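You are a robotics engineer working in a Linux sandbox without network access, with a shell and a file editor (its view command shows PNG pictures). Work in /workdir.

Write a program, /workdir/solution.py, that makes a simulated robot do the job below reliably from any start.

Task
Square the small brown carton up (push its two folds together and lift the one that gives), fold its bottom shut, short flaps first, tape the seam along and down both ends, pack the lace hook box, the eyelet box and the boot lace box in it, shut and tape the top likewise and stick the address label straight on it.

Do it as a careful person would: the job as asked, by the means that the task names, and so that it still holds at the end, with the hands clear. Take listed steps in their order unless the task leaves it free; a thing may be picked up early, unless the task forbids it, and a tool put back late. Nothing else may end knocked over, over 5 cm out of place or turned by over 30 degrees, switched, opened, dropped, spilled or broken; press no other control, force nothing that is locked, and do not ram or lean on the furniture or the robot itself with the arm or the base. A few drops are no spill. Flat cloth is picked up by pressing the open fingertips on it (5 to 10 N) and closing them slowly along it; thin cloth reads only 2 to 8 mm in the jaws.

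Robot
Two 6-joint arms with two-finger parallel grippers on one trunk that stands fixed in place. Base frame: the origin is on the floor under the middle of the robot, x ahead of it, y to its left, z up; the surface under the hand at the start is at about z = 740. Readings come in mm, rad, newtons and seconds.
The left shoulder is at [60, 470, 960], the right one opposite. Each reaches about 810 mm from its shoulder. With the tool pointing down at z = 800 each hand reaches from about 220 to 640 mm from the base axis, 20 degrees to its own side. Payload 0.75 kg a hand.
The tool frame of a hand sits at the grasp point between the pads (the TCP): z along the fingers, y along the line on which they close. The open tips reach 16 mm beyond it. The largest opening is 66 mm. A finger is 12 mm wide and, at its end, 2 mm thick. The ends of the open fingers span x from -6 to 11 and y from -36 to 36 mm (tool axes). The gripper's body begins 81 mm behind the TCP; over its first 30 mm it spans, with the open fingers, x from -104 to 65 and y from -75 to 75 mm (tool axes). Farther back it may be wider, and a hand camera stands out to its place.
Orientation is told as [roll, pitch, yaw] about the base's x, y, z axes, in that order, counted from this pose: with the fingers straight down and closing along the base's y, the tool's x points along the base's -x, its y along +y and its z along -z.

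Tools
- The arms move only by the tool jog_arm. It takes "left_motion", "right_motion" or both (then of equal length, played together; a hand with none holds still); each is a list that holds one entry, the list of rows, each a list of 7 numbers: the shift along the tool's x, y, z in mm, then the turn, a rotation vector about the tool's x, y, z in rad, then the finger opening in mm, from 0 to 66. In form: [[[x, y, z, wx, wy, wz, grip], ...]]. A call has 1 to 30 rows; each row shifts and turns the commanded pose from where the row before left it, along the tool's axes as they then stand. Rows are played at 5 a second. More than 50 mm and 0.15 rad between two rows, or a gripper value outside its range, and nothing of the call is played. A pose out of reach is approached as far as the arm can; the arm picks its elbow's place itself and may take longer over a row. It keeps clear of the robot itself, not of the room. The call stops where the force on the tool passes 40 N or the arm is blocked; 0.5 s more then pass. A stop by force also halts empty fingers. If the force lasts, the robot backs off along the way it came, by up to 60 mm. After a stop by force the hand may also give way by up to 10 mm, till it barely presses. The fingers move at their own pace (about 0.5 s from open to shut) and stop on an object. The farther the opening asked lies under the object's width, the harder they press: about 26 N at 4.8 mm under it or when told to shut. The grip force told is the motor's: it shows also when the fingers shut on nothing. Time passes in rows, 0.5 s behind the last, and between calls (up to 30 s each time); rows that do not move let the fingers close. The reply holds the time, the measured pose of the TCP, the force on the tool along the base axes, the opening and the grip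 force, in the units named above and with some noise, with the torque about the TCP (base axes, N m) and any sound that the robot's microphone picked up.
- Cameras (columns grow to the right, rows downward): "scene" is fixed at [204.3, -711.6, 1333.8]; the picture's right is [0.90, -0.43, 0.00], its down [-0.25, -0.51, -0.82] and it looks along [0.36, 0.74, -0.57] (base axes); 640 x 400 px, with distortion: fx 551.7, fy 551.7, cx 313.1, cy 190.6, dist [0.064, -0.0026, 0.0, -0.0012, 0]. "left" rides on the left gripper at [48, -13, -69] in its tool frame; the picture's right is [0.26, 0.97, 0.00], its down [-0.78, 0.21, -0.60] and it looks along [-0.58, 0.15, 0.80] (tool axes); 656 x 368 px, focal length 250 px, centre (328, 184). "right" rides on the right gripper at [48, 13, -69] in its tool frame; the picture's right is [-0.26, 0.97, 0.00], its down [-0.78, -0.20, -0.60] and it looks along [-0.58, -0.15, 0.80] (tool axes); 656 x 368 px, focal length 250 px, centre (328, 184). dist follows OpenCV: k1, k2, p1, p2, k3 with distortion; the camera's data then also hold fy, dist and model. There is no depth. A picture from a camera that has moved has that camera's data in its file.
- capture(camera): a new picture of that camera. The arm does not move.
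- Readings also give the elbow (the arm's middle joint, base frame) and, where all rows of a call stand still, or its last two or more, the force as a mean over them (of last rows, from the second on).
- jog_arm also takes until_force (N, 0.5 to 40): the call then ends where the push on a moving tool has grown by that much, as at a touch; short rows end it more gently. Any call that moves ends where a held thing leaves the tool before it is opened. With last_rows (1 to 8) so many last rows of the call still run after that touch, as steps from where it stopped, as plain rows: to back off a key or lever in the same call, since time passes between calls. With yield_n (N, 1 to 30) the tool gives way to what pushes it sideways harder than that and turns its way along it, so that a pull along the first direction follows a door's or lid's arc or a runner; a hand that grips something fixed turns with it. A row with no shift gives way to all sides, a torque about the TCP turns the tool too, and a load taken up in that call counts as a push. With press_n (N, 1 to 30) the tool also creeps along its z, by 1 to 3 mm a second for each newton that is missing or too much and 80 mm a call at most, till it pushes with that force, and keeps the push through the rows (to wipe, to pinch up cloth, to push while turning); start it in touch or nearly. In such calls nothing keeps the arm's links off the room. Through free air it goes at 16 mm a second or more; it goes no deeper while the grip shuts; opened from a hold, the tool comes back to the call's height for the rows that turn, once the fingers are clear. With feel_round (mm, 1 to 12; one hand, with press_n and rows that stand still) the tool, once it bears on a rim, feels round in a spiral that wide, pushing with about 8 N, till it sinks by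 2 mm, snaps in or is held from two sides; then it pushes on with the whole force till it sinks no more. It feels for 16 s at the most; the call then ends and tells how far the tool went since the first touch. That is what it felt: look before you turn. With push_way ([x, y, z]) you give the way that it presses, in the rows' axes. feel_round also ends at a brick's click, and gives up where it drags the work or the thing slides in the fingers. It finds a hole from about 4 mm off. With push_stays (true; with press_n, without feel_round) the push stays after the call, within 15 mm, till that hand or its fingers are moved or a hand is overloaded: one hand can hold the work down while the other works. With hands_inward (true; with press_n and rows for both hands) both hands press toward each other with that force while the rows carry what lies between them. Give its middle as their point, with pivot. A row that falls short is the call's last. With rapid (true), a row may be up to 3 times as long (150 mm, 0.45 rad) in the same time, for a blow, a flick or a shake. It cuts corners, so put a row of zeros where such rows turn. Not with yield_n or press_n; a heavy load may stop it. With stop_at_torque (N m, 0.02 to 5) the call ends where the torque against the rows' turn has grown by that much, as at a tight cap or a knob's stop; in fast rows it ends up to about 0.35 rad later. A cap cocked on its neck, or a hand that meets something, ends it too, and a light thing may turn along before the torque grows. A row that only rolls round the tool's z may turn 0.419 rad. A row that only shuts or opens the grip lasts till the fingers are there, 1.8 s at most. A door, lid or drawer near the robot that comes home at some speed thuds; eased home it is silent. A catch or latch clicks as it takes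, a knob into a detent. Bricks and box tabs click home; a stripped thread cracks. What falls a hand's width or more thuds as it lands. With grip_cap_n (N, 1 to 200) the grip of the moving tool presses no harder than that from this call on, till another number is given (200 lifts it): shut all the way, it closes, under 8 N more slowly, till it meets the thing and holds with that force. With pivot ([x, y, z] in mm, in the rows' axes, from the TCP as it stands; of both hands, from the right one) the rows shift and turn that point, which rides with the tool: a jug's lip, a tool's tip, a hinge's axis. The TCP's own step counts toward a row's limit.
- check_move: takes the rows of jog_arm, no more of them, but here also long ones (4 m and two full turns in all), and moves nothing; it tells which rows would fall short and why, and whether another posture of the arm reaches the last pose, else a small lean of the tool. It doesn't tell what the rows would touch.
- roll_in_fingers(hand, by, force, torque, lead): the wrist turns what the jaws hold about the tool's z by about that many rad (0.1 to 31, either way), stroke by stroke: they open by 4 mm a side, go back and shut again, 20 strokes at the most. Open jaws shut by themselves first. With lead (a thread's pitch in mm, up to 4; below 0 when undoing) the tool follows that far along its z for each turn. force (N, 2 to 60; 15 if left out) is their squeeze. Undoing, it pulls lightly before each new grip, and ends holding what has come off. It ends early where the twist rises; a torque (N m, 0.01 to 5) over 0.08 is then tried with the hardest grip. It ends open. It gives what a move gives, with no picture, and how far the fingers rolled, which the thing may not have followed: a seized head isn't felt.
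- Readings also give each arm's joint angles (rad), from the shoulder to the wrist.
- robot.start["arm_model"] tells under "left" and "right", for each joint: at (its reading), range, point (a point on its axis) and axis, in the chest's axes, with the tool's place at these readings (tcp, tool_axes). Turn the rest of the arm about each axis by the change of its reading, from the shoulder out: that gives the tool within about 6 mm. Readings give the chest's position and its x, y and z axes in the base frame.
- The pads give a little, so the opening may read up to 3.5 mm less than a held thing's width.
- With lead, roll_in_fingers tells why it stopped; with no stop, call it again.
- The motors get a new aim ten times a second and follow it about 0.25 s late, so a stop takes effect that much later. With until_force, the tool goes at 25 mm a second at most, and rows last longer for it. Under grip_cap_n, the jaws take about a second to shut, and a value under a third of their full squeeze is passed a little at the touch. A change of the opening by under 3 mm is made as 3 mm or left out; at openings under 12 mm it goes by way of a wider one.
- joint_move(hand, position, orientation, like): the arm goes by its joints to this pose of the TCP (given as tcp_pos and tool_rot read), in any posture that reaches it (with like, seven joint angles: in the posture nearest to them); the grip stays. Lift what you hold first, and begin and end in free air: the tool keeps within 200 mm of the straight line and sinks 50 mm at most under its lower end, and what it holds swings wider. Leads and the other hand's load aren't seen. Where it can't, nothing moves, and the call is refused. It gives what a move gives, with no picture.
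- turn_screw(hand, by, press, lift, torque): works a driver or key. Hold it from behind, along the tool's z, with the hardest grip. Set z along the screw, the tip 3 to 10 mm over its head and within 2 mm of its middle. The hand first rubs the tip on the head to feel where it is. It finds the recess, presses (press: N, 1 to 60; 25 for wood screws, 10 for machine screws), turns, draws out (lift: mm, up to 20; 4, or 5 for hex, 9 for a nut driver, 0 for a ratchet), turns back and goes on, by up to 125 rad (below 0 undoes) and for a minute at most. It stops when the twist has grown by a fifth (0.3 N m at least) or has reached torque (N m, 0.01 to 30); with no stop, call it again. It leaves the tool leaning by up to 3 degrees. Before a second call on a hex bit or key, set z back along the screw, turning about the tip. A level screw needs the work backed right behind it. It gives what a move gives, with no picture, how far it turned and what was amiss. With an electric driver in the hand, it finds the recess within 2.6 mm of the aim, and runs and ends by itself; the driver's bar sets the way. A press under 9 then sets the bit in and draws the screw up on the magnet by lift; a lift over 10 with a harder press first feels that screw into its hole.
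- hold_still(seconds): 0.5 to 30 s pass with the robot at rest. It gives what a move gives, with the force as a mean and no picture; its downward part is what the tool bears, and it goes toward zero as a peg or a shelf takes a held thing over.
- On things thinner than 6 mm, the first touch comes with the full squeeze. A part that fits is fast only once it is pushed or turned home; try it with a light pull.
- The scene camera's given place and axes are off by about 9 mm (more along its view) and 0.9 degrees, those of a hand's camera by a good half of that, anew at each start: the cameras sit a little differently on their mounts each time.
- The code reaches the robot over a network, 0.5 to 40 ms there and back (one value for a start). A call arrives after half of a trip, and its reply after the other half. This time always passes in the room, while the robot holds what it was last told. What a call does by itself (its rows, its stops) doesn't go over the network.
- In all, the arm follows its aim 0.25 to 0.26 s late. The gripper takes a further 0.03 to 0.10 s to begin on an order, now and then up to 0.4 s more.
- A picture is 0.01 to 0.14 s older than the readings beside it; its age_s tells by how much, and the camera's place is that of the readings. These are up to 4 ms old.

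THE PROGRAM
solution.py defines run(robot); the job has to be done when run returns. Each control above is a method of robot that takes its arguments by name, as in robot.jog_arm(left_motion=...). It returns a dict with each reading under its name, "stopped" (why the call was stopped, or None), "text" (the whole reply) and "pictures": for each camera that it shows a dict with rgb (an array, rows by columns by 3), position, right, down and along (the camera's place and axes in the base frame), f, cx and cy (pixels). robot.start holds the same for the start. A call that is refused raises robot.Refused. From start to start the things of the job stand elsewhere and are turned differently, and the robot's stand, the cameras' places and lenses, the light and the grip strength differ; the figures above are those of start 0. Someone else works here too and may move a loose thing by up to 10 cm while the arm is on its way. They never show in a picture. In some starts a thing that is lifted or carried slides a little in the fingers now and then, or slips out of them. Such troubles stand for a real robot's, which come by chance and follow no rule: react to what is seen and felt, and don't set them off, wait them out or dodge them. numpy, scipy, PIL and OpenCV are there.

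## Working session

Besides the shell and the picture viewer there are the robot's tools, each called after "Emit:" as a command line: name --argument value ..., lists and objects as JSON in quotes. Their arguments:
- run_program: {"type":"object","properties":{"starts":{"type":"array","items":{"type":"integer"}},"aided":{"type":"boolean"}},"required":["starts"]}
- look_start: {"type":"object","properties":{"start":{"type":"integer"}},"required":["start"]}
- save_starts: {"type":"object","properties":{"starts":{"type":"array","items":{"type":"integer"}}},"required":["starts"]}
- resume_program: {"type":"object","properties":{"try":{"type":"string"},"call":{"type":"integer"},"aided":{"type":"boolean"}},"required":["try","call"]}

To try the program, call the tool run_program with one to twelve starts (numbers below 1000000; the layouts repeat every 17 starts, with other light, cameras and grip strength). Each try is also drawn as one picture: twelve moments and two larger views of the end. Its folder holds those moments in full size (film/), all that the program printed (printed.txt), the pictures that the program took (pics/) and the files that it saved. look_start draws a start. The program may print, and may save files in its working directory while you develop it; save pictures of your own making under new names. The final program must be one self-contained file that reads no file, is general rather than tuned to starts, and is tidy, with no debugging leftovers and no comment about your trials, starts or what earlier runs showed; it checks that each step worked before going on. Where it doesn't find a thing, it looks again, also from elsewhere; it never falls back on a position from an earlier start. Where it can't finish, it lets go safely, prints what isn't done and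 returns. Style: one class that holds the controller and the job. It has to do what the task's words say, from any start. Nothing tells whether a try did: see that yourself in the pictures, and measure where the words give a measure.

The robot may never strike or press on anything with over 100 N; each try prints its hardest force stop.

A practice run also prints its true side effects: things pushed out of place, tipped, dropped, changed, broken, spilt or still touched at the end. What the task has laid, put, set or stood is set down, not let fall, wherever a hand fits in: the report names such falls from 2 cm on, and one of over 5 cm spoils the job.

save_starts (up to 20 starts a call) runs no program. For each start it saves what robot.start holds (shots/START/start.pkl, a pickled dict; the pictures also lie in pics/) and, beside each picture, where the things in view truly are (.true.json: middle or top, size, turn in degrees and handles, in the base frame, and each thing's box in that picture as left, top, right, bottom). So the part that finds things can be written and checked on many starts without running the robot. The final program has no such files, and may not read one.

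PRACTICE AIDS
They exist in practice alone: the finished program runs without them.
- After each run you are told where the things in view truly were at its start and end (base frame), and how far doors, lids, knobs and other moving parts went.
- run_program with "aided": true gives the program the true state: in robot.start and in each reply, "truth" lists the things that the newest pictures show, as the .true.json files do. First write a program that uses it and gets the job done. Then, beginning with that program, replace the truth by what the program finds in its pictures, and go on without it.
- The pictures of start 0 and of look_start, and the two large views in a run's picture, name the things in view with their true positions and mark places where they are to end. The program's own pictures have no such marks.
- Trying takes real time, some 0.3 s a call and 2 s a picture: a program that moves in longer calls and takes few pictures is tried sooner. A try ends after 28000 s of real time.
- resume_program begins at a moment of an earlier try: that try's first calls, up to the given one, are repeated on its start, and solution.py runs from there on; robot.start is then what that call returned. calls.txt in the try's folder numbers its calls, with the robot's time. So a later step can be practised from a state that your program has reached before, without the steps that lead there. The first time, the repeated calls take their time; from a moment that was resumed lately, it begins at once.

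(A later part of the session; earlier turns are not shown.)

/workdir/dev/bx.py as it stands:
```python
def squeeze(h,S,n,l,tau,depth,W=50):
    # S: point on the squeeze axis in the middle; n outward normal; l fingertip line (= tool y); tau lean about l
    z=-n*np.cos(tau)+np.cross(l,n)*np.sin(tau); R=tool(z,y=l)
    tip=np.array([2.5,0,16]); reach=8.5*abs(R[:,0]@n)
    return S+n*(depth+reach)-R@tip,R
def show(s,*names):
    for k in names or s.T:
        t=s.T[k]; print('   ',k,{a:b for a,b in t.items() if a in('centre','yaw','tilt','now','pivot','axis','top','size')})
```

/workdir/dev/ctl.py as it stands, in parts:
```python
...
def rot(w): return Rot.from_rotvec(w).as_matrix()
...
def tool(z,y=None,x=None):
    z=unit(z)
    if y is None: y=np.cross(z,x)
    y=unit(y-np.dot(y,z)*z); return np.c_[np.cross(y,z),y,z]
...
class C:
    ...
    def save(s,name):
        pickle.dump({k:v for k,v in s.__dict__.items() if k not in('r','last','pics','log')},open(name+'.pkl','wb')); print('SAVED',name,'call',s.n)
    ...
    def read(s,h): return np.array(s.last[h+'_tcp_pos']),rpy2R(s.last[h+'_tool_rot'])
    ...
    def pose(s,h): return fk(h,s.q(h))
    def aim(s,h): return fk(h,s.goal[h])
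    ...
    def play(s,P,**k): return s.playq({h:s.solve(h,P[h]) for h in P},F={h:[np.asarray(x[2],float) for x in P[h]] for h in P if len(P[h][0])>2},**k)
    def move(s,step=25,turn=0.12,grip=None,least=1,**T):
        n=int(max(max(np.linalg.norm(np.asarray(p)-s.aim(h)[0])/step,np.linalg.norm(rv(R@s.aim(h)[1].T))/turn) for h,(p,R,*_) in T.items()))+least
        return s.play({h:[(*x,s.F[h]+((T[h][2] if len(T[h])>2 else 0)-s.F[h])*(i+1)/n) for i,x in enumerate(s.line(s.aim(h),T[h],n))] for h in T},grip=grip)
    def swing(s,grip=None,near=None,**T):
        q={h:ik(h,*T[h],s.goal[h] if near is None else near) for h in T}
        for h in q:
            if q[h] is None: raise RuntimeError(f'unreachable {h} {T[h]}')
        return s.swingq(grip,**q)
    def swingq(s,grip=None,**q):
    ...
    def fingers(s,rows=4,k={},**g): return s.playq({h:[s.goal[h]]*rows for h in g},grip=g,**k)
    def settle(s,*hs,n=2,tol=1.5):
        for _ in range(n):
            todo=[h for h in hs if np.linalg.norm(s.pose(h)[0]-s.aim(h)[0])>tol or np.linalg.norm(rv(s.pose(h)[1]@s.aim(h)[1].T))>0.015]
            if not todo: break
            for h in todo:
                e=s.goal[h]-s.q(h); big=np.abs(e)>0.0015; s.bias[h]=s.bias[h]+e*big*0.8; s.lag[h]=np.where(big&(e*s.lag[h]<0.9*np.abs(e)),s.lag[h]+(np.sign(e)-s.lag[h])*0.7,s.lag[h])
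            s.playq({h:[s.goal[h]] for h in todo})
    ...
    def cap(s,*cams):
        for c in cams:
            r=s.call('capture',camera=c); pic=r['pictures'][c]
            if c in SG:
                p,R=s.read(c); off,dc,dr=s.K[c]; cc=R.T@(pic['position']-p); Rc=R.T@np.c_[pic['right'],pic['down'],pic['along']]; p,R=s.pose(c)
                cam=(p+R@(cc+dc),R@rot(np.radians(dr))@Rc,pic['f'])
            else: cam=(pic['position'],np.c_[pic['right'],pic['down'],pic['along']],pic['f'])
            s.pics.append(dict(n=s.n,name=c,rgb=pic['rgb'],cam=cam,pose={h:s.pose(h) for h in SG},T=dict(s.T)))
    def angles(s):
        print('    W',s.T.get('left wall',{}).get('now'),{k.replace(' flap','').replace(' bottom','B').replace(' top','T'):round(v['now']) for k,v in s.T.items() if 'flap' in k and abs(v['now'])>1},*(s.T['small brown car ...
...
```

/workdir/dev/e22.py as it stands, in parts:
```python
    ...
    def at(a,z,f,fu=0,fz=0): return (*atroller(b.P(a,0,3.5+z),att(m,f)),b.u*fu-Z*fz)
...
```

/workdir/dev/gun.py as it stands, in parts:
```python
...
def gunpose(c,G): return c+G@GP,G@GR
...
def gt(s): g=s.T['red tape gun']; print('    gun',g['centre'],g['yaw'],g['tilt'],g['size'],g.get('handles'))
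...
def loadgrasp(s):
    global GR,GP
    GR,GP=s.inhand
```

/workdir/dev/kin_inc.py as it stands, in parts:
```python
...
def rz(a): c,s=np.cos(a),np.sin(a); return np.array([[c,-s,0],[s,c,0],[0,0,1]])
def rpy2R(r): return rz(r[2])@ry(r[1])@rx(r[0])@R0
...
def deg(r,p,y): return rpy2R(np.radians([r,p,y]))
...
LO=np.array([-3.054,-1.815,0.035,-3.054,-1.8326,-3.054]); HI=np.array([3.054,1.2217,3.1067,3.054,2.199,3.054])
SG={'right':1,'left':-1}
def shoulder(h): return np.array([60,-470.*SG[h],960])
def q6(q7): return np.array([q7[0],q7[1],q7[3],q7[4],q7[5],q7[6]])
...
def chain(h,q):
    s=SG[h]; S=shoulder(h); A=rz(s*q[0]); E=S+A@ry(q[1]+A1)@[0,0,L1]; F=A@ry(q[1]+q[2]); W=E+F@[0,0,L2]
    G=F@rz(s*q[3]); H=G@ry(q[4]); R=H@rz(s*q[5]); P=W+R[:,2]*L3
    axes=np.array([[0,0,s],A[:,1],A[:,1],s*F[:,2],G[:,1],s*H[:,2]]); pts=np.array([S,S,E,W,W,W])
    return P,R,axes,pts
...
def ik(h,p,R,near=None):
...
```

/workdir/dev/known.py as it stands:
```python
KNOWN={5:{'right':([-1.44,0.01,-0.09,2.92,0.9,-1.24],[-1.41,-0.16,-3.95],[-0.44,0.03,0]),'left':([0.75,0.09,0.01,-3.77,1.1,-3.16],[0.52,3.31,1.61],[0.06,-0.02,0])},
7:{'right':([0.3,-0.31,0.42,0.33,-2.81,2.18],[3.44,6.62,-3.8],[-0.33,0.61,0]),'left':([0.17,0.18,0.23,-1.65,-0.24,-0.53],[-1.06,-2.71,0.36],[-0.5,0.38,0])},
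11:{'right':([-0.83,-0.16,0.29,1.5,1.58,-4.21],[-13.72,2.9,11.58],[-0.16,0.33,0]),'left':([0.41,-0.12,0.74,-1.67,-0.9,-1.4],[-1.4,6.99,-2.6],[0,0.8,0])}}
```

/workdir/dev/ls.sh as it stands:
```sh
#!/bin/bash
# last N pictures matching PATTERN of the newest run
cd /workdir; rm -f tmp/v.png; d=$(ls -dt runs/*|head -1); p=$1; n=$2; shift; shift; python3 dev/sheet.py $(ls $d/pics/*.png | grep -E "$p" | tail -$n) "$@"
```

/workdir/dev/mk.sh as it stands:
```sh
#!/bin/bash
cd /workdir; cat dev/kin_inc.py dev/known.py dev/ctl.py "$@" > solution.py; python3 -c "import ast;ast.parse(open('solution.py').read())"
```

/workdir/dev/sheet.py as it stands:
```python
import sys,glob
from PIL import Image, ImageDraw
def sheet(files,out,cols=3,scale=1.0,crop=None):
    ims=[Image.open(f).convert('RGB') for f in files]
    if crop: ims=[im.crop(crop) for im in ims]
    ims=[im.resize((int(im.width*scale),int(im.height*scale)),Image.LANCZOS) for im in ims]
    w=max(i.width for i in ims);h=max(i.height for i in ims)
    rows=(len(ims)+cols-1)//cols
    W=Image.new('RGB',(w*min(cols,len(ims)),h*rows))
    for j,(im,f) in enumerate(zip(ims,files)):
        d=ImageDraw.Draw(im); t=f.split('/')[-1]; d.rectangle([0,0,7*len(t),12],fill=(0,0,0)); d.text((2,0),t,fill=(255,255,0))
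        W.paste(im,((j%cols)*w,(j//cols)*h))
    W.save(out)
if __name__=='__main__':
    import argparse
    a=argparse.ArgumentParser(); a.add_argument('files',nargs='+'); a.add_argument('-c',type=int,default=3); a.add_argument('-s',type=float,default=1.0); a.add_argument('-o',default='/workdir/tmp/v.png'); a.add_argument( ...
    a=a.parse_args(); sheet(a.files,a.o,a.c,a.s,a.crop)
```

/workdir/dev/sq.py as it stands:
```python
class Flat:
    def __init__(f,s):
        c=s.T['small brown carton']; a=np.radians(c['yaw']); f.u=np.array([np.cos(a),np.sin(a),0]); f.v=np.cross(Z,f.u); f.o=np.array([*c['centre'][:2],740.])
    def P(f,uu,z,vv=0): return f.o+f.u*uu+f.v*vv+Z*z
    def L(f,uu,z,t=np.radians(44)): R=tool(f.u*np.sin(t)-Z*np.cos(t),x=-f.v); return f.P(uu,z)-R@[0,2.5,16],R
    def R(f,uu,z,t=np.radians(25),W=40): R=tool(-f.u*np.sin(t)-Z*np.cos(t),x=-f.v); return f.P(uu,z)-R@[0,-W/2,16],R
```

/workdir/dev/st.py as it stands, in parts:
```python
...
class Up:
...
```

View /workdir/tmp/v.png

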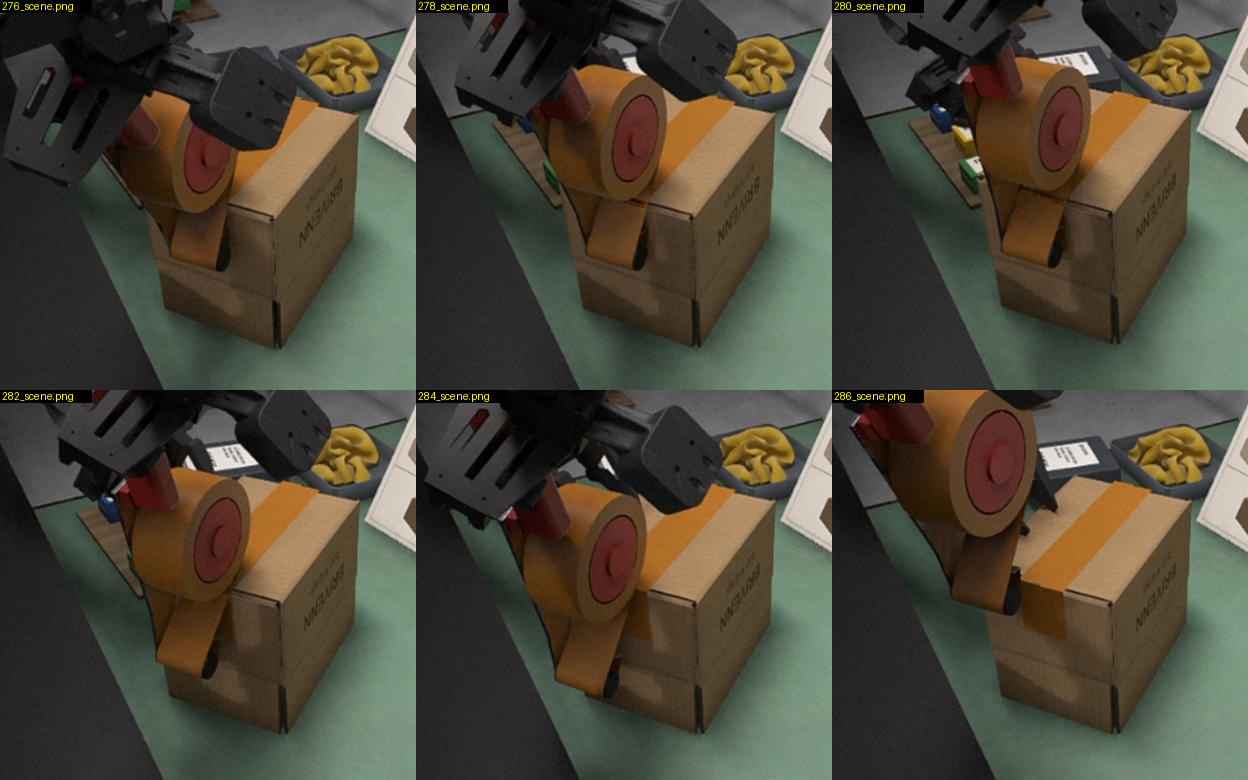

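```bash
cd /workdir
cat > dev/reach2.py <<'X'
exec(open('dev/kin_inc.py').read()); exec(open('dev/known.py').read()); exec(open('dev/ctl.py').read())
def path(c,az0,dz,sg,t0,t1,mid,start):
    P=[]
    for f in np.linspace(0,1,25):
        az=np.radians(az0-dz*np.sin(f*np.pi)); u=-np.array([np.cos(az),np.sin(az),0]); v=np.cross(Z,u)
        l=rot(v*sg*np.pi*f)@u; up=rot(v*sg*np.pi*f)@Z; tau=np.radians(np.interp(f,[0,.5,1],[t0,mid,-t1]))
        z=-v*np.cos(tau)-up*np.sin(tau); R=tool(z,x=start*-up)
        P.append((np.array([*c,890])+v*73.5-R@[3,0,17],R))
    return P
for c in ((354,-188),(340,-160)):
 for dz in (0,20,35):
  for sg in (1,-1):
   for start in (1,-1):
    best=None
    for mid in (-25,0,25):
      for near in ([0,0,0,0,1,0],[0,0,0,0,-1,0]):
        q=np.array(near,float);Q=[]
        for p,R in path(c,35,dz,sg,35,35,mid,start):
            q=ik('right',p,R,q)
            if q is None: break
            Q.append(q)
        if q is None: continue
        Q=np.array(Q)
        if np.abs(np.diff(Q,axis=0)).max()>.7: continue
        mg=min((Q-LO).min(),(HI-Q).min())
        if best is None or mg>best[0]: best=(mg,mid,Q)
    if best: print(c,dz,sg,start,'margin',round(np.degrees(best[0])),'mid',best[1],np.degrees(best[2][0]).round(),np.degrees(best[2][12]).round(),np.degrees(best[2][-1]).round())
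X
python3 dev/reach2.py; python3 - <<'X'
import json,glob
for s in range(17):
    T={}
    for f in glob.glob(f'/workdir/shots/{s}/pics/*.true.json'):
        d=json.load(open(f)); d=d if isinstance(d,list) else d.get('things',d)
        for t in d: T[t['name']]=t
    print(s,*[(k[:6],[int(x) for x in T[k]['centre'][:2]],int(T[k]['yaw'])) for k in ('goods board','address label','label feeder','red tape gun','small brown carton') if k in T])
print(T['address label'],T['label feeder'])
X
```

```text
(354, -188) 0 1 -1 margin 17 mid 25 [10. 30. 96. 48. 87. 47.] [  1.  39. 113.  82.  94. -62.] [  10.   30.   96.   48.   87. -132.]
(354, -188) 0 -1 1 margin 17 mid -25 [  10.   30.   96.   48.   87. -132.] [  1.  39. 113.  82.  94. -62.] [10. 30. 96. 48. 87. 47.]
(354, -188) 20 1 1 margin 6 mid 25 [  10.   30.   96. -132.  -87.   48.] [ -0.  32. 136. -81. -88. -78.] [  10.   30.   96. -132.  -87. -133.]
(354, -188) 20 1 -1 margin 26 mid 25 [10. 30. 96. 48. 87. 47.] [ -1.  32. 135.  99.  88. -77.] [  10.   30.   96.   48.   87. -132.]
(354, -188) 20 -1 1 margin 26 mid -25 [  10.   30.   96.   48.   87. -132.] [ -1.  32. 135.  99.  88. -77.] [10. 30. 96. 48. 87. 47.]
(354, -188) 35 1 1 margin 13 mid 0 [  10.   30.   96. -132.  -87.   48.] [ -2.  33. 132. -92. -90. -75.] [  10.   30.   96. -132.  -87. -133.]
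(354, -188) 35 1 -1 margin 34 mid 0 [10. 30. 96. 48. 87. 47.] [ -2.  33. 131.  88.  90. -74.] [  10.   30.   96.   48.   87. -132.]
(354, -188) 35 -1 1 margin 34 mid 0 [  10.   30.   96.   48.   87. -132.] [ -2.  33. 131.  88.  90. -74.] [10. 30. 96. 48. 87. 47.]
(340, -160) 0 1 -1 margin 20 mid 25 [14. 29. 98. 50. 84. 48.] [  6.  38. 116.  86.  92. -64.] [  14.   28.   98.   50.   84. -131.]
(340, -160) 0 -1 1 margin 20 mid -25 [  14.   28.   98.   50.   84. -131.] [  6.  38. 116.  86.  92. -64.] [14. 29. 98. 50. 84. 48.]
(340, -160) 20 1 1 margin 8 mid 25 [  14.   28.   98. -130.  -84.   49.] [  6.  31. 139. -75. -87. -80.] [  14.   29.   98. -130.  -84. -132.]
(340, -160) 20 1 -1 margin 29 mid 25 [14. 29. 98. 50. 84. 48.] [  5.  32. 137. 105.  87. -79.] [  14.   28.   98.   50.   84. -131.]
(340, -160) 20 -1 1 margin 29 mid -25 [  14.   28.   98.   50.   84. -131.] [  5.  32. 137. 105.  87. -79.] [14. 29. 98. 50. 84. 48.]
(340, -160) 35 1 1 margin 16 mid 0 [  14.   28.   98. -130.  -84.   49.] [  4.  32. 135. -86. -89. -77.] [  14.   29.   98. -130.  -84. -132.]
(340, -160) 35 1 -1 margin 36 mid 0 [14. 29. 98. 50. 84. 48.] [  4.  32. 134.  94.  89. -76.] [  14.   28.   98.   50.   84. -131.]
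(340, -160) 35 -1 1 margin 36 mid 0 [  14.   28.   98.   50.   84. -131.] [  4.  32. 134.  94.  89. -76.] [14. 29. 98. 50. 84. 48.]
0 ('goods ', [344, 239], 86) ('addres', [514, 203], -82) ('label ', [539, 206], -82) ('small ', [475, -49], -81)
1 ('goods ', [346, 185], -95) ('addres', [506, 170], -81) ('label ', [531, 174], -81) ('small ', [367, -154], -81)
2 ('goods ', [365, 217], 98) ('addres', [516, 83], -82) ('label ', [541, 87], -82) ('small ', [422, -148], -95)
3 ('goods ', [324, 207], 88) ('addres', [532, 33], -90) ('label ', [558, 33], -90) ('small ', [440, -278], -76)
4 ('goods ', [307, 98], 83) ('addres', [464, 111], -105) ('label ', [489, 104], -105) ('small ', [396, -182], -97)
5 ('addres', [461, 171], -101) ('small ', [405, -157], -93)
6 ('goods ', [386, 282], -85) ('addres', [534, 168], -88) ('label ', [560, 169], -88) ('small ', [361, -193], -65)
7 ('goods ', [327, 233], -87) ('addres', [522, 281], -90) ('small ', [440, -61], -93)
8 ('goods ', [327, 245], -94) ('addres', [477, 167], -108) ('label ', [502, 159], -108) ('small ', [395, -104], -88)
9 ('goods ', [327, 222], 91) ('addres', [521, 169], -110) ('label ', [545, 160], -110) ('small ', [448, -231], -125)
10 ('goods ', [328, 112], -91) ('addres', [464, 196], -79) ('label ', [490, 201], -79) ('small ', [380, -164], -114)
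11 ('goods ', [374, 202], 87) ('addres', [522, 220], -90) ('label ', [548, 220], -90) ('small ', [418, -100], -90)
12 ('goods ', [393, 135], -90) ('addres', [572, 120], -90) ('label ', [598, 120], -90) ('small ', [468, -200], -90)
13 ('goods ', [344, 166], -89) ('addres', [472, 234], -94) ('label ', [498, 232], -94) ('small ', [395, -118], -76)
14 ('goods ', [328, 106], 91) ('addres', [522, 158], -82) ('label ', [548, 162], -82) ('small ', [426, -173], -108)
15 ('goods ', [385, 229], -87) ('addres', [533, 72], -79) ('label ', [558, 77], -79) ('small ', [452, -219], -62)
16 ('goods ', [385, 16], -77) ('addres', [534, 87], -91) ('small ', [407, -247], -100)Traceback (most recent call last):
  File "<stdin>", line 8, in <module>
KeyError: 'label feeder'
```

```bash
cd /workdir; cat >> dev/gun.py <<'X'
def putgun(s,c,G):
    p,R=gunpose(c,G); q=ik('right',p+Z*170,R,np.array([0,0,0,0,-1,0])); s.swingq(right=q)
    s.move(right=(p+Z*15,R)); s.settle('right'); s.move(right=(p,R),step=5); s.fingers(right=54); s.move(right=(p-G[:,0]*18+Z*10,R),step=10); s.move(right=(p+[-30,0,110],R)); s.cap('right'); gt(s)
X
cat > dev/fl.py <<'X'
def flip(s,c1,az1,N=14,sg=1):
    b=Up(s); piv=b.P(0,0,-68); az0=np.arctan2(-b.u[1],-b.u[0]); az1=np.radians(az1)
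    def both(f,lift,gap=0,N=N):
        az=az0+(az1-az0)*f-np.radians(12)*np.sin(f*np.pi); u=-np.array([np.cos(az),np.sin(az),0]); v=np.cross(Z,u); T=rot(v*sg*np.pi*f); up=T@Z
        h=max(-(T@(u*a+Z*z))[2] for a in(-103.5,103.5) for z in(-103,71.5)); c=np.r_[piv[:2]+(np.array(c1)-piv[:2])*f,740+h+lift]
        tau=np.radians(np.interp(f,[0,.5,1],[35,25*sg,-35])); R=tool(-v*np.cos(tau)-up*np.sin(tau),x=sg*up); k=R[:,0]@v
        el=np.radians(42); L=tool(v*np.cos(el)-Z*np.sin(el),x=-Z)
        return dict(right=(c+v*(73.5+gap)-R@[3,0,17]+v*5*abs(k),R,-v*N),left=(c-v*(73.5+gap)-L@[-2,0,17],L,v*N))
    def look(t):
        s.cap('scene'); print(t,s.n,np.array(s.last['left_force']),np.array(s.last['right_force']),*(s.pose(h)[0]-s.aim(h)[0] for h in ('left','right'))); s.angles()
    T=both(0,0,25,0); s.swing(**{h:(p+Z*130,R) for h,(p,R,F) in T.items()},grip=dict(left=0,right=60),near=np.array([0,0,0,0,1,0])); s.move(**T); s.settle('left','right')
    s.move(**both(0,0,1,0),step=8); s.move(**both(0,0),least=4); look('squeeze'); s.move(**both(0,15),step=5); look('lift')
    for f0 in (0,.25,.5,.75):
        T=[both(f,15) for f in np.linspace(f0,f0+.25,10)[1:]]; s.play({h:[t[h] for t in T] for h in SG}); look(f0+.25)
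    s.move(**both(1,-1),step=4); look('down'); s.move(**both(1,-1,0,0),least=3); T=both(1,0,30,0); s.move(**T,step=10); s.move(**{h:(p+Z*150,R) for h,(p,R,F) in T.items()}); look('free')
X
cat > dev/e23.py <<'X'
def job(robot,box):
    s=C(robot,state='/workdir/runs/045_start5/b.pkl'); box.append(s); loadgrasp(s)
    p,R=s.aim('right'); q=s.aim('left'); s.move(right=(p+Z*30,R),left=(q[0]+[0,60,60],q[1]))
    putgun(s,np.array([472,-548,769.]),rz(np.radians(-10))); s.at['right']=np.array([3,0,17.])
    s.swing(right=(np.array([380,-480,1000.]),deg(0,0,0)),near=np.array([0,0,0,0,1,0])); s.cap('scene'); s.save('a')
    flip(s,(354,-188),35); s.save('b')
X
dev/mk.sh dev/sq.py dev/bx.py dev/st.py dev/gun.py dev/fl.py dev/e23.py
```

```text
(no output)
```

Emit:
resume_program --try "045_start5" --call 235 --aided true

```text
start 5: the program ran to its end; ended at 440 s after 35 calls; force stops 0; side effects: none; picture: runs/046_start5/film.png
truly, at the start (base frame, mm): small brown carton middle [405.0, -157.0, 742.0], turned -93.0 degrees; lace hook box middle [316.0, 203.0, 766.0], turned -86.0 degrees; small brown carton inside top [361.0, -155.0, 813.0], turned -93.0 degrees; eyelet box middle [321.0, 117.0, 765.0], turned -86.0 degrees; boot lace box middle [327.0, 33.0, 764.0], turned -86.0 degrees; address label middle [461.0, 171.0, 815.0], turned -101.0 degrees; small brown carton back wall middle [398.0, -297.0, 751.0], turned to 178.0 degrees (shut 90.0, open 0.0); small brown carton left wall middle [407.0, -127.0, 748.0], turned to 2.0 degrees (shut 90.0, open 0.0); small brown carton left bottom flap middle [325.0, -122.0, 748.0], turned to 0.0 degrees (shut 90.0, open 0.0); small brown carton front bottom flap middle [319.0, -152.0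, 742.0], turned to 0.0 degrees (shut 90.0, open 0.0); small brown carton back bottom flap middle [312.0, -292.0, 751.0], turned to 0.0 degrees (shut 90.0, open 0.0); small brown carton right wall middle [396.0, -327.0, 744.0], turned to 2.0 degrees (shut 90.0, open 0.0); small brown carton right bottom flap middle [314.0, -322.0, 744.0], turned to -0.0 degrees (shut 90.0, open 0.0); small brown carton left top flap middle [489.0, -131.0, 748.0], turned to 0.0 degrees (shut 90.0, open 0.0); small brown carton front top flap middle [492.0, -162.0, 742.0], turned to 0.0 degrees (shut 90.0, open 0.0); small brown carton back top flap middle [484.0, -301.0, 751.0], turned to 0.0 degrees (shut 90.0, open 0.0)
truly, at the end (base frame, mm): small brown carton middle [309.0, -136.0, 861.0], turned -144.0 degrees; lace hook box middle [316.0, 203.0, 766.0], turned -86.0 degrees; small brown carton inside top [351.0, -194.0, 906.0], turned -144.0 degrees; eyelet box middle [321.0, 117.0, 765.0], turned -86.0 degrees; boot lace box middle [326.0, 34.0, 764.0], turned -86.0 degrees; address label middle [461.0, 171.0, 815.0], turned -101.0 degrees; small brown carton front bottom flap middle [330.0, -165.0, 912.0], turned to 90.3 degrees (shut 90.0, open 0.0); small brown carton back bottom flap middle [369.0, -225.0, 912.0], turned to 90.1 degrees (shut 90.0, open 0.0); small brown carton back wall middle [390.0, -254.0, 861.0], turned to 91.4 degrees (shut 90.0, open 0.0); small brown carton right bottom flap middle [296.0, -234.0, 908.0], turned to 90.0 degrees (shut 90.0, open 0.0); small brown carton left wall middle [433.0, -136.0, 861.0], turned to 88.6 degrees (shut 90.0, open 0.0); small brown carton right wall middle [267.0, -254.0, 861.0], turned to 88.6 degrees (shut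 90.0, open 0.0); small brown carton back top flap middle [390.0, -254.0, 775.0], turned to -0.2 degrees (shut 90.0, open 0.0); small brown carton right top flap middle [267.0, -254.0, 779.0], turned to 0.1 degrees (shut 90.0, open 0.0); goods board middle [321.0, 119.0, 744.0], turned -86.0 degrees; red tape gun middle [479.0, -553.0, 769.0], turned -14.0 degrees
truly, parts that move: small brown carton back wall turns from 90 (shut) to 0 (open) degrees: 178 at the start, 91.4 to 178 on the way, 91.4 at the end; small brown carton left wall turns from 90 (shut) to 0 (open) degrees: 2 at the start, 2 to 88.6 on the way, 88.6 at the end; small brown carton left bottom flap turns from 90 (shut) to 0 (open) degrees: 0 at the start, 0 to 0 on the way, 0 at the end; small brown carton front bottom flap turns from 90 (shut) to 0 (open) degrees: 0 at the start, 0 to 90.3 on the way, 90.3 at the end; small brown carton back bottom flap turns from 90 (shut) to 0 (open) degrees: 0 at the start, 0 to 90.3 on the way, 90.1 at the end; small brown carton right wall turns from 90 (shut) to 0 (open) degrees: 2 at the start, 2 to 88.6 on the way, 88.6 at the end; small brown carton right bottom flap turns from 90 (shut) to 0 (open) degrees: -0 at the start, -0 to 90 on the way, 90 at the end; small brown carton left top flap turns from 90 (shut) to 0 (open) degrees: 0 at the start, 0 to 0 on the way, 0 at the end
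    gun [479.0, -553.0, 769.0] -14.0 0 [307.0, 125.0, 58.0] [[385.0, -547.0, 769.0]]
SAVED a call 247
squeeze 254 [-9.9 20.5  4.9] [ 16.8 -10.1  -3.9] [ 0.6  0.5 -1.4] [ 1.7 -2.  -0.8]
    W 88.6 {'leftB': 90, 'frontB': 90, 'backB': 90, 'rightB': 90, 'frontT': 5} [314.0, -129.0, 861.0] -143.0 89
lift 256 [-4.7  8.  -7.6] [ 4.6 -8.8 -5.6] [ -1.4   1.4 -12.1] [-1.2 -1.2 -1.4]
    W 88.6 {'leftB': 90, 'frontB': 90, 'backB': 90, 'rightB': 90, 'frontT': 5} [313.0, -126.0, 861.0] -143.0 86
0.25 258 [ 0.6 -3.7 -3.4] [12.4 -9.9 -6.2] [  4.4   2.8 -10.7] [-2.9 -0.8 -1.3]
    W 88.6 {'leftB': 90, 'frontB': 90, 'backB': 90, 'rightB': 90, 'frontT': 5} [324.0, -125.0, 862.0] -163.0 90
0.5 260 [-4.1 10.3  6.2] [ -5.4 -17.4  31. ] [5.1 1.3 2.2] [ 6.2 -3.7 19.9]
    W 88.6 {'leftB': 90, 'frontB': 90, 'backB': 90, 'rightB': 90, 'frontT': 5, 'backT': -4} [328.0, -125.0, 871.0] -162.0 94
0.75 262 [-4.7 11.7 -3.7] [ -3.1 -11.5   5.6] [-0.3 -0.7 -5.4] [ 2.3 -2.7  1.8]
    W 88.6 {'leftB': 90, 'frontB': 90, 'backB': 90, 'rightB': 90, 'frontT': 5} [313.0, -132.0, 864.0] -152.0 90
1.0 264 [-8.4 23.8  7.2] [19.3 -9.8 -5.3] [ 0.4 -1.8  3.3] [ 2.  -3.9  0.5]
    W 88.6 {'leftB': 90, 'frontB': 90, 'backB': 90, 'rightB': 90, 'frontT': 5} [310.0, -136.0, 861.0] -145.0 90
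down 266 [-8.8 18.3  9.7] [  0.  -13.7   4.5] [-1.7 -3.5  3.3] [ 1.  -4.5 -0.5]
    W 88.6 {'leftB': 90, 'frontB': 90, 'backB': 90, 'rightB': 90, 'frontT': 5} [310.0, -136.0, 861.0] -145.0 90
free 270 [ 1.1  2.1 -7.9] [-0.9  0.3 -7.4] [-0.7  1.3 -9.4] [ 0.7 -1.3 -1.2]
    W 88.6 {'leftB': 90, 'frontB': 90, 'backB': 90, 'rightB': 90, 'frontT': 5} [309.0, -136.0, 861.0] -144.0 90
SAVED b call 270
```

```bash
cd /workdir; dev/ls.sh 'scene' 8 -c 4 -s 0.8 --crop 60 0 460 400
```

```text
(no output)
```

View /workdir/tmp/v.png

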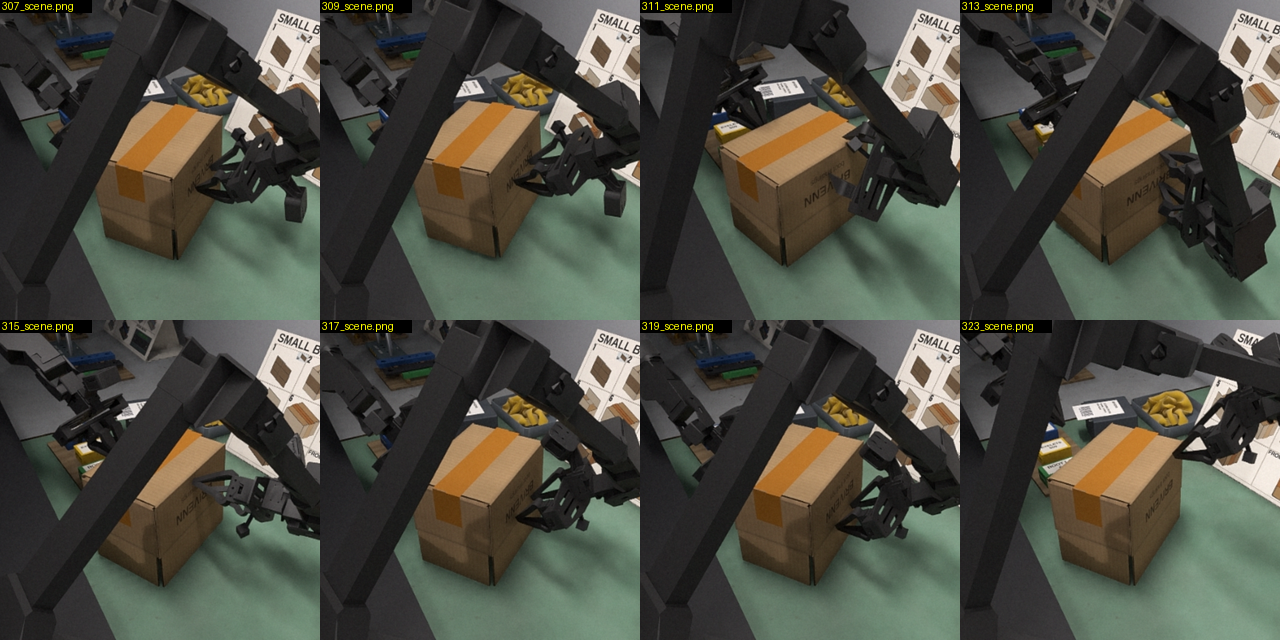

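```bash
cd /workdir
cat > dev/e24.py <<'X'
BAND=BAND*0; SAG=SAG*0
def job(robot,box):
    s=C(robot,5); box.append(s); s.lenient=True; rng=np.random.default_rng(int(abs(robot.start['left_tcp_pos'][0]*10))); s.off={h:np.zeros(6) for h in SG}; s.goal={h:s.q(h) for h in SG}
    for i in range(22):
        Q={}
        for h in SG:
            while 1:
                r=rng.uniform(300,760); a=rng.uniform(-.2,.55)*SG[h]; p=shoulder(h)+[r*np.cos(a),r*np.sin(a),rng.uniform(-10,120)]
                R=rz(a)@deg(rng.uniform(-40,40),rng.uniform(-70,10),rng.uniform(-60,60)); q=ik(h,p,R)
                if q is not None and q[4]>0.45 and q[2]>0.45 and p[0]<600 and q[2]<2.3: break
            Q[h]=q
        d={h:rng.choice([-1,1],6) for h in SG}
        s.swingq(**{h:Q[h]-d[h]*.07 for h in SG})
        for sg in (1,-1):
            s.swingq(**{h:Q[h]+d[h]*.0*sg if sg>0 else Q[h]-d[h]*.07 for h in SG}); s.log[-1][2]['dir']={h:d[h]*sg for h in SG}
X
dev/mk.sh dev/e24.py
```

```text
(no output)
```

Emit:
run_program --starts '[5,7,24]' --aided true

```text
start 5: the program ran to its end; ended at 122 s after 66 calls; force stops 0; side effects: none; picture: runs/047_start5/film.png
truly, at the start (base frame, mm): small brown carton middle [405.0, -157.0, 742.0], turned -93.0 degrees; lace hook box middle [316.0, 203.0, 766.0], turned -86.0 degrees; small brown carton inside top [361.0, -155.0, 813.0], turned -93.0 degrees; eyelet box middle [321.0, 117.0, 765.0], turned -86.0 degrees; boot lace box middle [327.0, 33.0, 764.0], turned -86.0 degrees; address label middle [461.0, 171.0, 815.0], turned -101.0 degrees; small brown carton back wall middle [398.0, -297.0, 751.0], turned to 178.0 degrees (shut 90.0, open 0.0); small brown carton left wall middle [407.0, -127.0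, 748.0], turned to 2.0 degrees (shut 90.0, open 0.0); small brown carton left bottom flap middle [325.0, -122.0, 748.0], turned to 0.0 degrees (shut 90.0, open 0.0); small brown carton front bottom flap middle [319.0, -152.0, 742.0], turned to 0.0 degrees (shut 90.0, open 0.0); small brown carton back bottom flap middle [312.0, -292.0, 751.0], turned to 0.0 degrees (shut 90.0, open 0.0); small brown carton right wall middle [396.0, -327.0, 744.0], turned to 2.0 degrees (shut 90.0, open 0.0); small brown carton right bottom flap middle [314.0, -322.0, 744.0], turned to -0.0 degrees (shut 90.0, open 0.0); small brown carton left top flap middle [489.0, -131.0, 748.0], turned to 0.0 degrees (shut 90.0, open 0.0); small brown carton front top flap middle [492.0, -162.0, 742.0], turned to 0.0 degrees (shut 90.0, open 0.0); small brown carton back top flap middle [484.0, -301.0, 751.0], turned to 0.0 degrees (shut 90.0, open 0.0)
truly, at the end (base frame, mm): small brown carton middle [405.0, -157.0, 742.0], turned -93.0 degrees; lace hook box middle [316.0, 203.0, 766.0], turned -86.0 degrees; small brown carton inside top [361.0, -155.0, 813.0], turned -93.0 degrees; eyelet box middle [321.0, 117.0, 765.0], turned -86.0 degrees; boot lace box middle [327.0, 33.0, 764.0], turned -86.0 degrees; address label middle [461.0, 171.0, 815.0], turned -101.0 degrees; goods board middle [321.0, 119.0, 744.0], turned -86.0 degrees; label feeder middle [486.0, 167.0, 777.0], turned -101.0 degrees; small brown carton back wall middle [398.0, -297.0, 751.0], turned to 178.0 degrees (shut 90.0, open 0.0); small brown carton back top flap middle [484.0, -301.0, 751.0], turned to 0.0 degrees (shut 90.0, open 0.0); small brown carton right wall middle [396.0, -327.0, 744.0], turned to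 2.0 degrees (shut 90.0, open 0.0); edge fence middle [493.0, 552.0, 769.0], turned -180.0 degrees; small brown carton right top flap middle [479.0, -331.0, 744.0], turned to -0.0 degrees (shut 90.0, open 0.0); small brown carton back bottom flap middle [312.0, -292.0, 751.0], turned to 0.0 degrees (shut 90.0, open 0.0); small brown carton right bottom flap middle [314.0, -322.0, 744.0], turned to -0.0 degrees (shut 90.0, open 0.0); small brown carton front top flap middle [492.0, -162.0, 742.0], turned to 0.0 degrees (shut 90.0, open 0.0)
truly, parts that move: small brown carton back wall turns from 90 (shut) to 0 (open) degrees: 178 at the start, 178 to 178 on the way, 178 at the end; small brown carton left wall turns from 90 (shut) to 0 (open) degrees: 2 at the start, 2 to 2 on the way, 2 at the end; small brown carton left bottom flap turns from 90 (shut) to 0 (open) degrees: 0 at the start, 0 to 0 on the way, 0 at the end; small brown carton front bottom flap turns from 90 (shut) to 0 (open) degrees: 0 at the start, 0 to 0 on the way, 0 at the end; small brown carton back bottom flap turns from 90 (shut) to 0 (open) degrees: 0 at the start, 0 to 0 on the way, 0 at the end; small brown carton right wall turns from 90 (shut) to 0 (open) degrees: 2 at the start, 2 to 2 on the way, 2 at the end; small brown carton right bottom flap turns from 90 (shut) to 0 (open) degrees: -0 at the start, -0 to -0 on the way, -0 at the end; small brown carton left top flap turns from 90 (shut) to 0 (open) degrees: 0 at the start, 0 to 0 on the way, 0 at the end

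start 7: the program ran to its end; ended at 141 s after 67 calls; force stops 0; side effects: none; picture: runs/047_start7/film.png
truly, at the start (base frame, mm): small brown carton middle [440.0, -61.0, 742.0], turned -93.0 degrees; lace hook box middle [322.0, 318.0, 766.0], turned -87.0 degrees; small brown carton inside top [395.0, -58.0, 813.0], turned -93.0 degrees; eyelet box middle [327.0, 231.0, 765.0], turned -87.0 degrees; boot lace box middle [331.0, 147.0, 764.0], turned -87.0 degrees; address label middle [522.0, 281.0, 815.0], turned -90.0 degrees; small brown carton left bottom flap middle [359.0, -26.0, 748.0], turned to 0.0 degrees (shut 90.0, open 0.0); small brown carton front bottom flap middle [353.0, -56.0, 742.0], turned to 0.0 degrees (shut 90.0, open 0.0); small brown carton left wall middle [441.0, -31.0, 748.0], turned to 2.0 degrees (shut 90.0, open 0.0); small brown carton back bottom flap middle [346.0, -196.0, 751.0], turned to 0.0 degrees (shut 90.0, open 0.0); small brown carton back wall middle [432.0, -200.0, 751.0], turned to 178.0 degrees (shut 90.0, open 0.0); small brown carton right bottom flap middle [348.0, -226.0, 744.0], turned to -0.0 degrees (shut 90.0, open 0.0); small brown carton left top flap middle [524.0, -35.0, 748.0], turned to 0.0 degrees (shut 90.0, open 0.0); small brown carton front top flap middle [526.0, -65.0, 742.0], turned to 0.0 degrees (shut 90.0, open 0.0); small brown carton right wall middle [430.0, -231.0, 744.0], turned to 2.0 degrees (shut 90.0, open 0.0); goods board middle [327.0, 233.0, 744.0], turned -87.0 degrees
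truly, at the end (base frame, mm): small brown carton middle [440.0, -61.0, 742.0], turned -93.0 degrees; lace hook box middle [322.0, 318.0, 766.0], turned -87.0 degrees; small brown carton inside top [395.0, -58.0, 813.0], turned -93.0 degrees; eyelet box middle [327.0, 231.0, 765.0], turned -87.0 degrees; boot lace box middle [331.0, 147.0, 764.0], turned -87.0 degrees; address label middle [522.0, 281.0, 815.0], turned -90.0 degrees; red tape gun middle [463.0, -424.0, 769.0], turned 23.0 degrees; label feeder middle [548.0, 282.0, 777.0], turned -90.0 degrees; small brown carton right top flap middle [513.0, -235.0, 744.0], turned to -0.0 degrees (shut 90.0, open 0.0); small brown carton back top flap middle [518.0, -205.0, 751.0], turned to 0.0 degrees (shut 90.0, open 0.0); small brown carton right wall middle [430.0, -231.0, 744.0], turned to 2.0 degrees (shut 90.0, open 0.0); edge fence middle [543.0, 652.0, 769.0], turned -180.0 degrees; goods board middle [327.0, 233.0, 744.0], turned -87.0 degrees; small brown carton back wall middle [432.0, -200.0, 751.0], turned to 178.0 degrees (shut 90.0, open 0.0); striker plate middle [543.0, 714.0, 765.0], turned -180.0 degrees; small brown carton back bottom flap middle [346.0, -196.0, 751.0], turned to 0.0 degrees (shut 90.0, open 0.0)
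truly, parts that move: small brown carton left bottom flap turns from 90 (shut) to 0 (open) degrees: 0 at the start, 0 to 0 on the way, 0 at the end; small brown carton front bottom flap turns from 90 (shut) to 0 (open) degrees: 0 at the start, 0 to 0 on the way, 0 at the end; small brown carton left wall turns from 90 (shut) to 0 (open) degrees: 2 at the start, 2 to 2 on the way, 2 at the end; small brown carton back bottom flap turns from 90 (shut) to 0 (open) degrees: 0 at the start, 0 to 0 on the way, 0 at the end; small brown carton back wall turns from 90 (shut) to 0 (open) degrees: 178 at the start, 178 to 178 on the way, 178 at the end; small brown carton right bottom flap turns from 90 (shut) to 0 (open) degrees: -0 at the start, -0 to -0 on the way, -0 at the end; small brown carton left top flap turns from 90 (shut) to 0 (open) degrees: 0 at the start, 0 to 0 on the way, 0 at the end; small brown carton front top flap turns from 90 (shut) to 0 (open) degrees: 0 at the start, 0 to 0 on the way, 0 at the end

start 24: the program ran to its end; ended at 132 s after 66 calls; force stops 0; side effects: none; picture: runs/047_start24/film.png
truly, at the start (base frame, mm): small brown carton middle [440.0, -61.0, 742.0], turned -93.0 degrees; lace hook box middle [322.0, 318.0, 766.0], turned -87.0 degrees; small brown carton inside top [395.0, -58.0, 813.0], turned -93.0 degrees; eyelet box middle [327.0, 231.0, 765.0], turned -87.0 degrees; boot lace box middle [331.0, 148.0, 764.0], turned -87.0 degrees; address label middle [522.0, 282.0, 815.0], turned -90.0 degrees; small brown carton left bottom flap middle [359.0, -26.0, 748.0], turned to 0.0 degrees (shut 90.0, open 0.0); small brown carton front bottom flap middle [353.0, -56.0, 742.0], turned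 to 0.0 degrees (shut 90.0, open 0.0); small brown carton left wall middle [441.0, -31.0, 748.0], turned to 2.0 degrees (shut 90.0, open 0.0); small brown carton back bottom flap middle [346.0, -196.0, 751.0], turned to 0.0 degrees (shut 90.0, open 0.0); small brown carton back wall middle [432.0, -200.0, 751.0], turned to 178.0 degrees (shut 90.0, open 0.0); small brown carton right bottom flap middle [348.0, -226.0, 744.0], turned to -0.0 degrees (shut 90.0, open 0.0); small brown carton left top flap middle [524.0, -35.0, 748.0], turned to 0.0 degrees (shut 90.0, open 0.0); small brown carton front top flap middle [526.0, -65.0, 742.0], turned to 0.0 degrees (shut 90.0, open 0.0); goods board middle [327.0, 233.0, 744.0], turned -87.0 degrees; small brown carton right wall middle [430.0, -231.0, 744.0], turned to 2.0 degrees (shut 90.0, open 0.0)
truly, at the end (base frame, mm): small brown carton middle [440.0, -61.0, 742.0], turned -93.0 degrees; lace hook box middle [322.0, 318.0, 766.0], turned -87.0 degrees; small brown carton inside top [395.0, -58.0, 813.0], turned -93.0 degrees; eyelet box middle [327.0, 231.0, 765.0], turned -87.0 degrees; boot lace box middle [331.0, 148.0, 764.0], turned -87.0 degrees; address label middle [522.0, 282.0, 815.0], turned -90.0 degrees; label feeder middle [548.0, 282.0, 777.0], turned -90.0 degrees; red tape gun middle [463.0, -424.0, 769.0], turned 23.0 degrees; small brown carton right top flap middle [513.0, -235.0, 744.0], turned to -0.0 degrees (shut 90.0, open 0.0); small brown carton back top flap middle [518.0, -205.0, 751.0], turned to 0.0 degrees (shut 90.0, open 0.0); goods board middle [327.0, 233.0, 744.0], turned -87.0 degrees; small brown carton right wall middle [430.0, -231.0, 744.0], turned to 2.0 degrees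 (shut 90.0, open 0.0); small brown carton back wall middle [432.0, -200.0, 751.0], turned to 178.0 degrees (shut 90.0, open 0.0); small brown carton right bottom flap middle [348.0, -226.0, 744.0], turned to -0.0 degrees (shut 90.0, open 0.0); polishing cloth middle [720.0, 288.0, 761.0], its own corners [[674.0, 245.0, 745.0], [721.0, 198.0, 745.0], [779.0, 333.0, 745.0], [659.0, 302.0, 752.0]], 22% lying open; small brown carton back bottom flap middle [346.0, -196.0, 751.0], turned to 0.0 degrees (shut 90.0, open 0.0)
truly, parts that move: small brown carton left bottom flap turns from 90 (shut) to 0 (open) degrees: 0 at the start, 0 to 0 on the way, 0 at the end; small brown carton front bottom flap turns from 90 (shut) to 0 (open) degrees: 0 at the start, 0 to 0 on the way, 0 at the end; small brown carton left wall turns from 90 (shut) to 0 (open) degrees: 2 at the start, 2 to 2 on the way, 2 at the end; small brown carton back bottom flap turns from 90 (shut) to 0 (open) degrees: 0 at the start, 0 to 0 on the way, 0 at the end; small brown carton back wall turns from 90 (shut) to 0 (open) degrees: 178 at the start, 178 to 178 on the way, 178 at the end; small brown carton right bottom flap turns from 90 (shut) to 0 (open) degrees: -0 at the start, -0 to -0 on the way, -0 at the end; small brown carton left top flap turns from 90 (shut) to 0 (open) degrees: 0 at the start, 0 to 0 on the way, 0 at the end; small brown carton front top flap turns from 90 (shut) to 0 (open) degrees: 0 at the start, 0 to 0 on the way, 0 at the end
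```

```bash
cd /workdir; cat > dev/an7.py <<'X'
exec(open('dev/kin_inc.py').read()); import pickle,glob
np.set_printoptions(precision=1,suppress=True,linewidth=200)
def grav(h,q):
    P,R,a,p=chain(h,q); S,E,W=p[0],p[2],p[3]; out=[]
    for pt,upto in (((S+E)/2,2),((E+W)/2,3),(W+R[:,2]*90-R[:,0]*15,6)):
        t=np.cross(a,pt-p)[:,2]*-1/1000; t[upto:]=0; out.append(t)
    return np.array(out).T@[8,9,9]
for d in sorted(glob.glob('runs/047*')):
  L=pickle.load(open(d+'/log.pkl','rb'))
  for h in SG:
    E=[];D=[];G=[]
    for n,name,r,cmd in L:
        if 'dir' not in r: continue
        q=q6(r[h+'_joint angles']); q=ik(h,r[h+'_tcp_pos'],rpy2R(r[h+'_tool_rot']),q); qc=ik(h,*cmd[h],q)
        E.append((q-qc)*1000); D.append(r['dir'][h]); G.append(grav(h,q))
    E,D,G=map(np.array,(E,D,G)); out=''
    for j in range(6):
        A=np.c_[-D[:,j],np.ones(len(E))] if j in(0,5) else np.c_[-D[:,j],-D[:,j]*np.abs(G[:,j]),G[:,j],np.ones(len(E))]
        k=np.linalg.lstsq(A,E[:,j],rcond=None)[0]; out+=f' |{j} {k} r{np.std(A@k-E[:,j]):.1f}'
    print(d[5:],h[0],out)
print(G.min(0),G.max(0))
X
python3 dev/an7.py
```

```text
047_start24 r  |0 [ 3.7 -6.3] r6.2 |1 [  9.1   1.3   2.6 -13.2] r3.8 |2 [ 2.2  1.5  2.5 -2.4] r4.2 |3 [ 4.5  0.9 -1.1 17.5] r7.0 |4 [ 6.3 -3.8 -0.5  0.6] r7.0 |5 [ 4.2 -8.9] r8.3
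047_start24 l  |0 [ 2.3 -2.7] r2.9 |1 [  8.9   1.3   2.8 -10.8] r2.5 |2 [-5.4  3.2 -2.5 13.1] r4.7 |3 [3.5 2.2 4.1 9.7] r5.8 |4 [ 4.4 -0.1 -2.8 -0.4] r5.2 |5 [ 3.5 -4.3] r5.7
047_start5 r  |0 [ 3.4 -3.9] r3.3 |1 [ 10.1   1.    3.1 -16. ] r4.2 |2 [  1.9   1.3   5.7 -15.9] r4.7 |3 [ 4.2  0.8 -3.7  9.9] r4.9 |4 [ 4.6  0.7 -2.7 -3.1] r4.3 |5 [ 3.8 -2.9] r4.8
047_start5 l  |0 [ 3.5 -6.8] r4.2 |1 [ 8.7  1.4  2.8 -9.1] r5.1 |2 [  4.3   1.3   4.2 -11.5] r5.2 |3 [  1.5   6.3 -11.1  18.6] r9.9 |4 [ 5.3  1.4  7.3 -2.1] r7.3 |5 [  2.7 -10.6] r12.3
047_start7 r  |0 [ 3.8 -7.9] r5.9 |1 [  9.3   1.5   2.6 -12. ] r5.3 |2 [ 13.5  -1.4   4.5 -10.2] r3.8 |3 [ 3.2  3.  -3.7 18.6] r8.7 |4 [4.6 4.1 2.9 1. ] r6.6 |5 [ 3.4 -9.9] r9.6
047_start7 l  |0 [ 2.6 -1.7] r3.0 |1 [ 9.   1.2  2.5 -9.1] r2.3 |2 [ 5.4  0.5  1.3 -2.7] r3.7 |3 [3.5 3.4 0.  7.1] r4.7 |4 [ 5.4 -7.8  1.4  1.5] r4.1 |5 [ 2.7 -3.3] r4.4
[ 0.   2.7  3.5 -0.8 -0.4 -0.1] [0.  9.4 4.4 0.7 0.5 0.1]
```

```bash
cd /workdir; cat > dev/an7.py <<'X'
exec(open('dev/kin_inc.py').read()); import pickle,glob
from scipy.optimize import least_squares
np.set_printoptions(precision=1,suppress=True,linewidth=200)
def grav(h,q):
    P,R,a,p=chain(h,q); S,E,W=p[0],p[2],p[3]; out=[]
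    for pt,upto in (((S+E)/2,2),((E+W)/2,3),(W+R[:,2]*90-R[:,0]*15,6)):
        t=np.cross(a,pt-p)[:,2]*-1/1000; t[upto:]=0; out.append(t)
    return np.array(out).T@[8,9,9]
for d in sorted(glob.glob('runs/047*')):
  L=pickle.load(open(d+'/log.pkl','rb')); st=pickle.load(open('shots/%d/start.pkl'%(int(d.split('start')[1])%17),'rb'))
  for h in SG:
    X=[]
    for n,name,r,cmd in L:
        if 'dir' not in r: continue
        q=q6(r[h+'_joint angles']); q=ik(h,r[h+'_tcp_pos'],rpy2R(r[h+'_tool_rot']),q); X.append((q,cmd[h],r['dir'][h],grav(h,q)))
    p0=np.array(st[h+'_tcp_pos']); D=np.array([x[2] for x in X]); G=np.array([x[3] for x in X])
    def f(w,show=False):
        T=Rot.from_rotvec(w[3:]/1000).as_matrix(); E=np.array([(q-ik(h,p0+w[:3]+T@(c[0]-p0),T@c[1],q))*1000 for q,c,_,_ in X]); res=[]; out=''
        for j in range(6):
            A=np.c_[-D[:,j]] if j in(0,5) else np.c_[-D[:,j],-D[:,j]*np.abs(G[:,j]),G[:,j]] if j==1 else np.c_[-D[:,j],G[:,j]]
            k=np.linalg.lstsq(A,E[:,j],rcond=None)[0]; res.append(A@k-E[:,j]); out+=f' |{j} {k} r{np.std(res[-1]):.1f}'
        if show: print(d[5:],h[0],w,np.array(st[h+'_tool_rot'])*1000,out)
        return np.concatenate(res)
    f(least_squares(f,np.zeros(6),loss='soft_l1').x,True)
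X
python3 dev/an7.py
```

```text
047_start24 r [ -0.6   0.6  11.5  19.8 -14.8  -0.7] [-10.   7.   2.]  |0 [4.] r2.6 |1 [9.5 1.3 3.1] r2.0 |2 [8.3 1.6] r3.2 |3 [4.7 9.3] r3.0 |4 [5.4 2.7] r2.7 |5 [4.3] r3.8
047_start24 l [ -0.6   0.2   5.3 -12.3 -12.4   0.9] [ 7.  9. -2.]  |0 [2.6] r2.0 |1 [8.6 1.3 2.7] r2.2 |2 [7.7 1.3] r4.0 |3 [4.1 8.7] r3.2 |4 [4.4 1.6] r3.5 |5 [3.5] r4.6
047_start5 r [ -0.7  -0.8   6.2  11.8 -13.3   1. ] [-7.  9.  5.]  |0 [3.6] r1.8 |1 [10.6  0.9  2.6] r3.1 |2 [7.4 1.8] r4.8 |3 [4.7 7.5] r2.5 |4 [ 4.8 -2.1] r3.0 |5 [3.8] r3.4
047_start5 l [ -1.    1.2   6.8 -17.9 -10.2  -2.1] [12.  7.  0.]  |0 [3.9] r2.6 |1 [8.9 1.4 2.8] r3.0 |2 [9.6 1.5] r5.6 |3 [3.2 4.1] r4.5 |4 [5.7 7. ] r3.6 |5 [2.4] r6.0
047_start7 r [ -0.4  -0.3  11.2  19.3 -14.7  -1. ] [-10.   7.   2.]  |0 [3.8] r1.7 |1 [9.5 1.5 3.2] r1.7 |2 [7.7 1.4] r3.3 |3 [4.8 9.1] r3.4 |4 [5.5 3.5] r3.2 |5 [3.3] r4.0
047_start7 l [ -1.1   0.    5.3  -9.2 -11.8   0.1] [ 7.  9. -2.]  |0 [2.8] r1.5 |1 [9.  1.2 2.8] r2.1 |2 [7.4 1.2] r3.1 |3 [4.6 6.9] r3.2 |4 [4.  2.7] r3.2 |5 [2.7] r3.6
```

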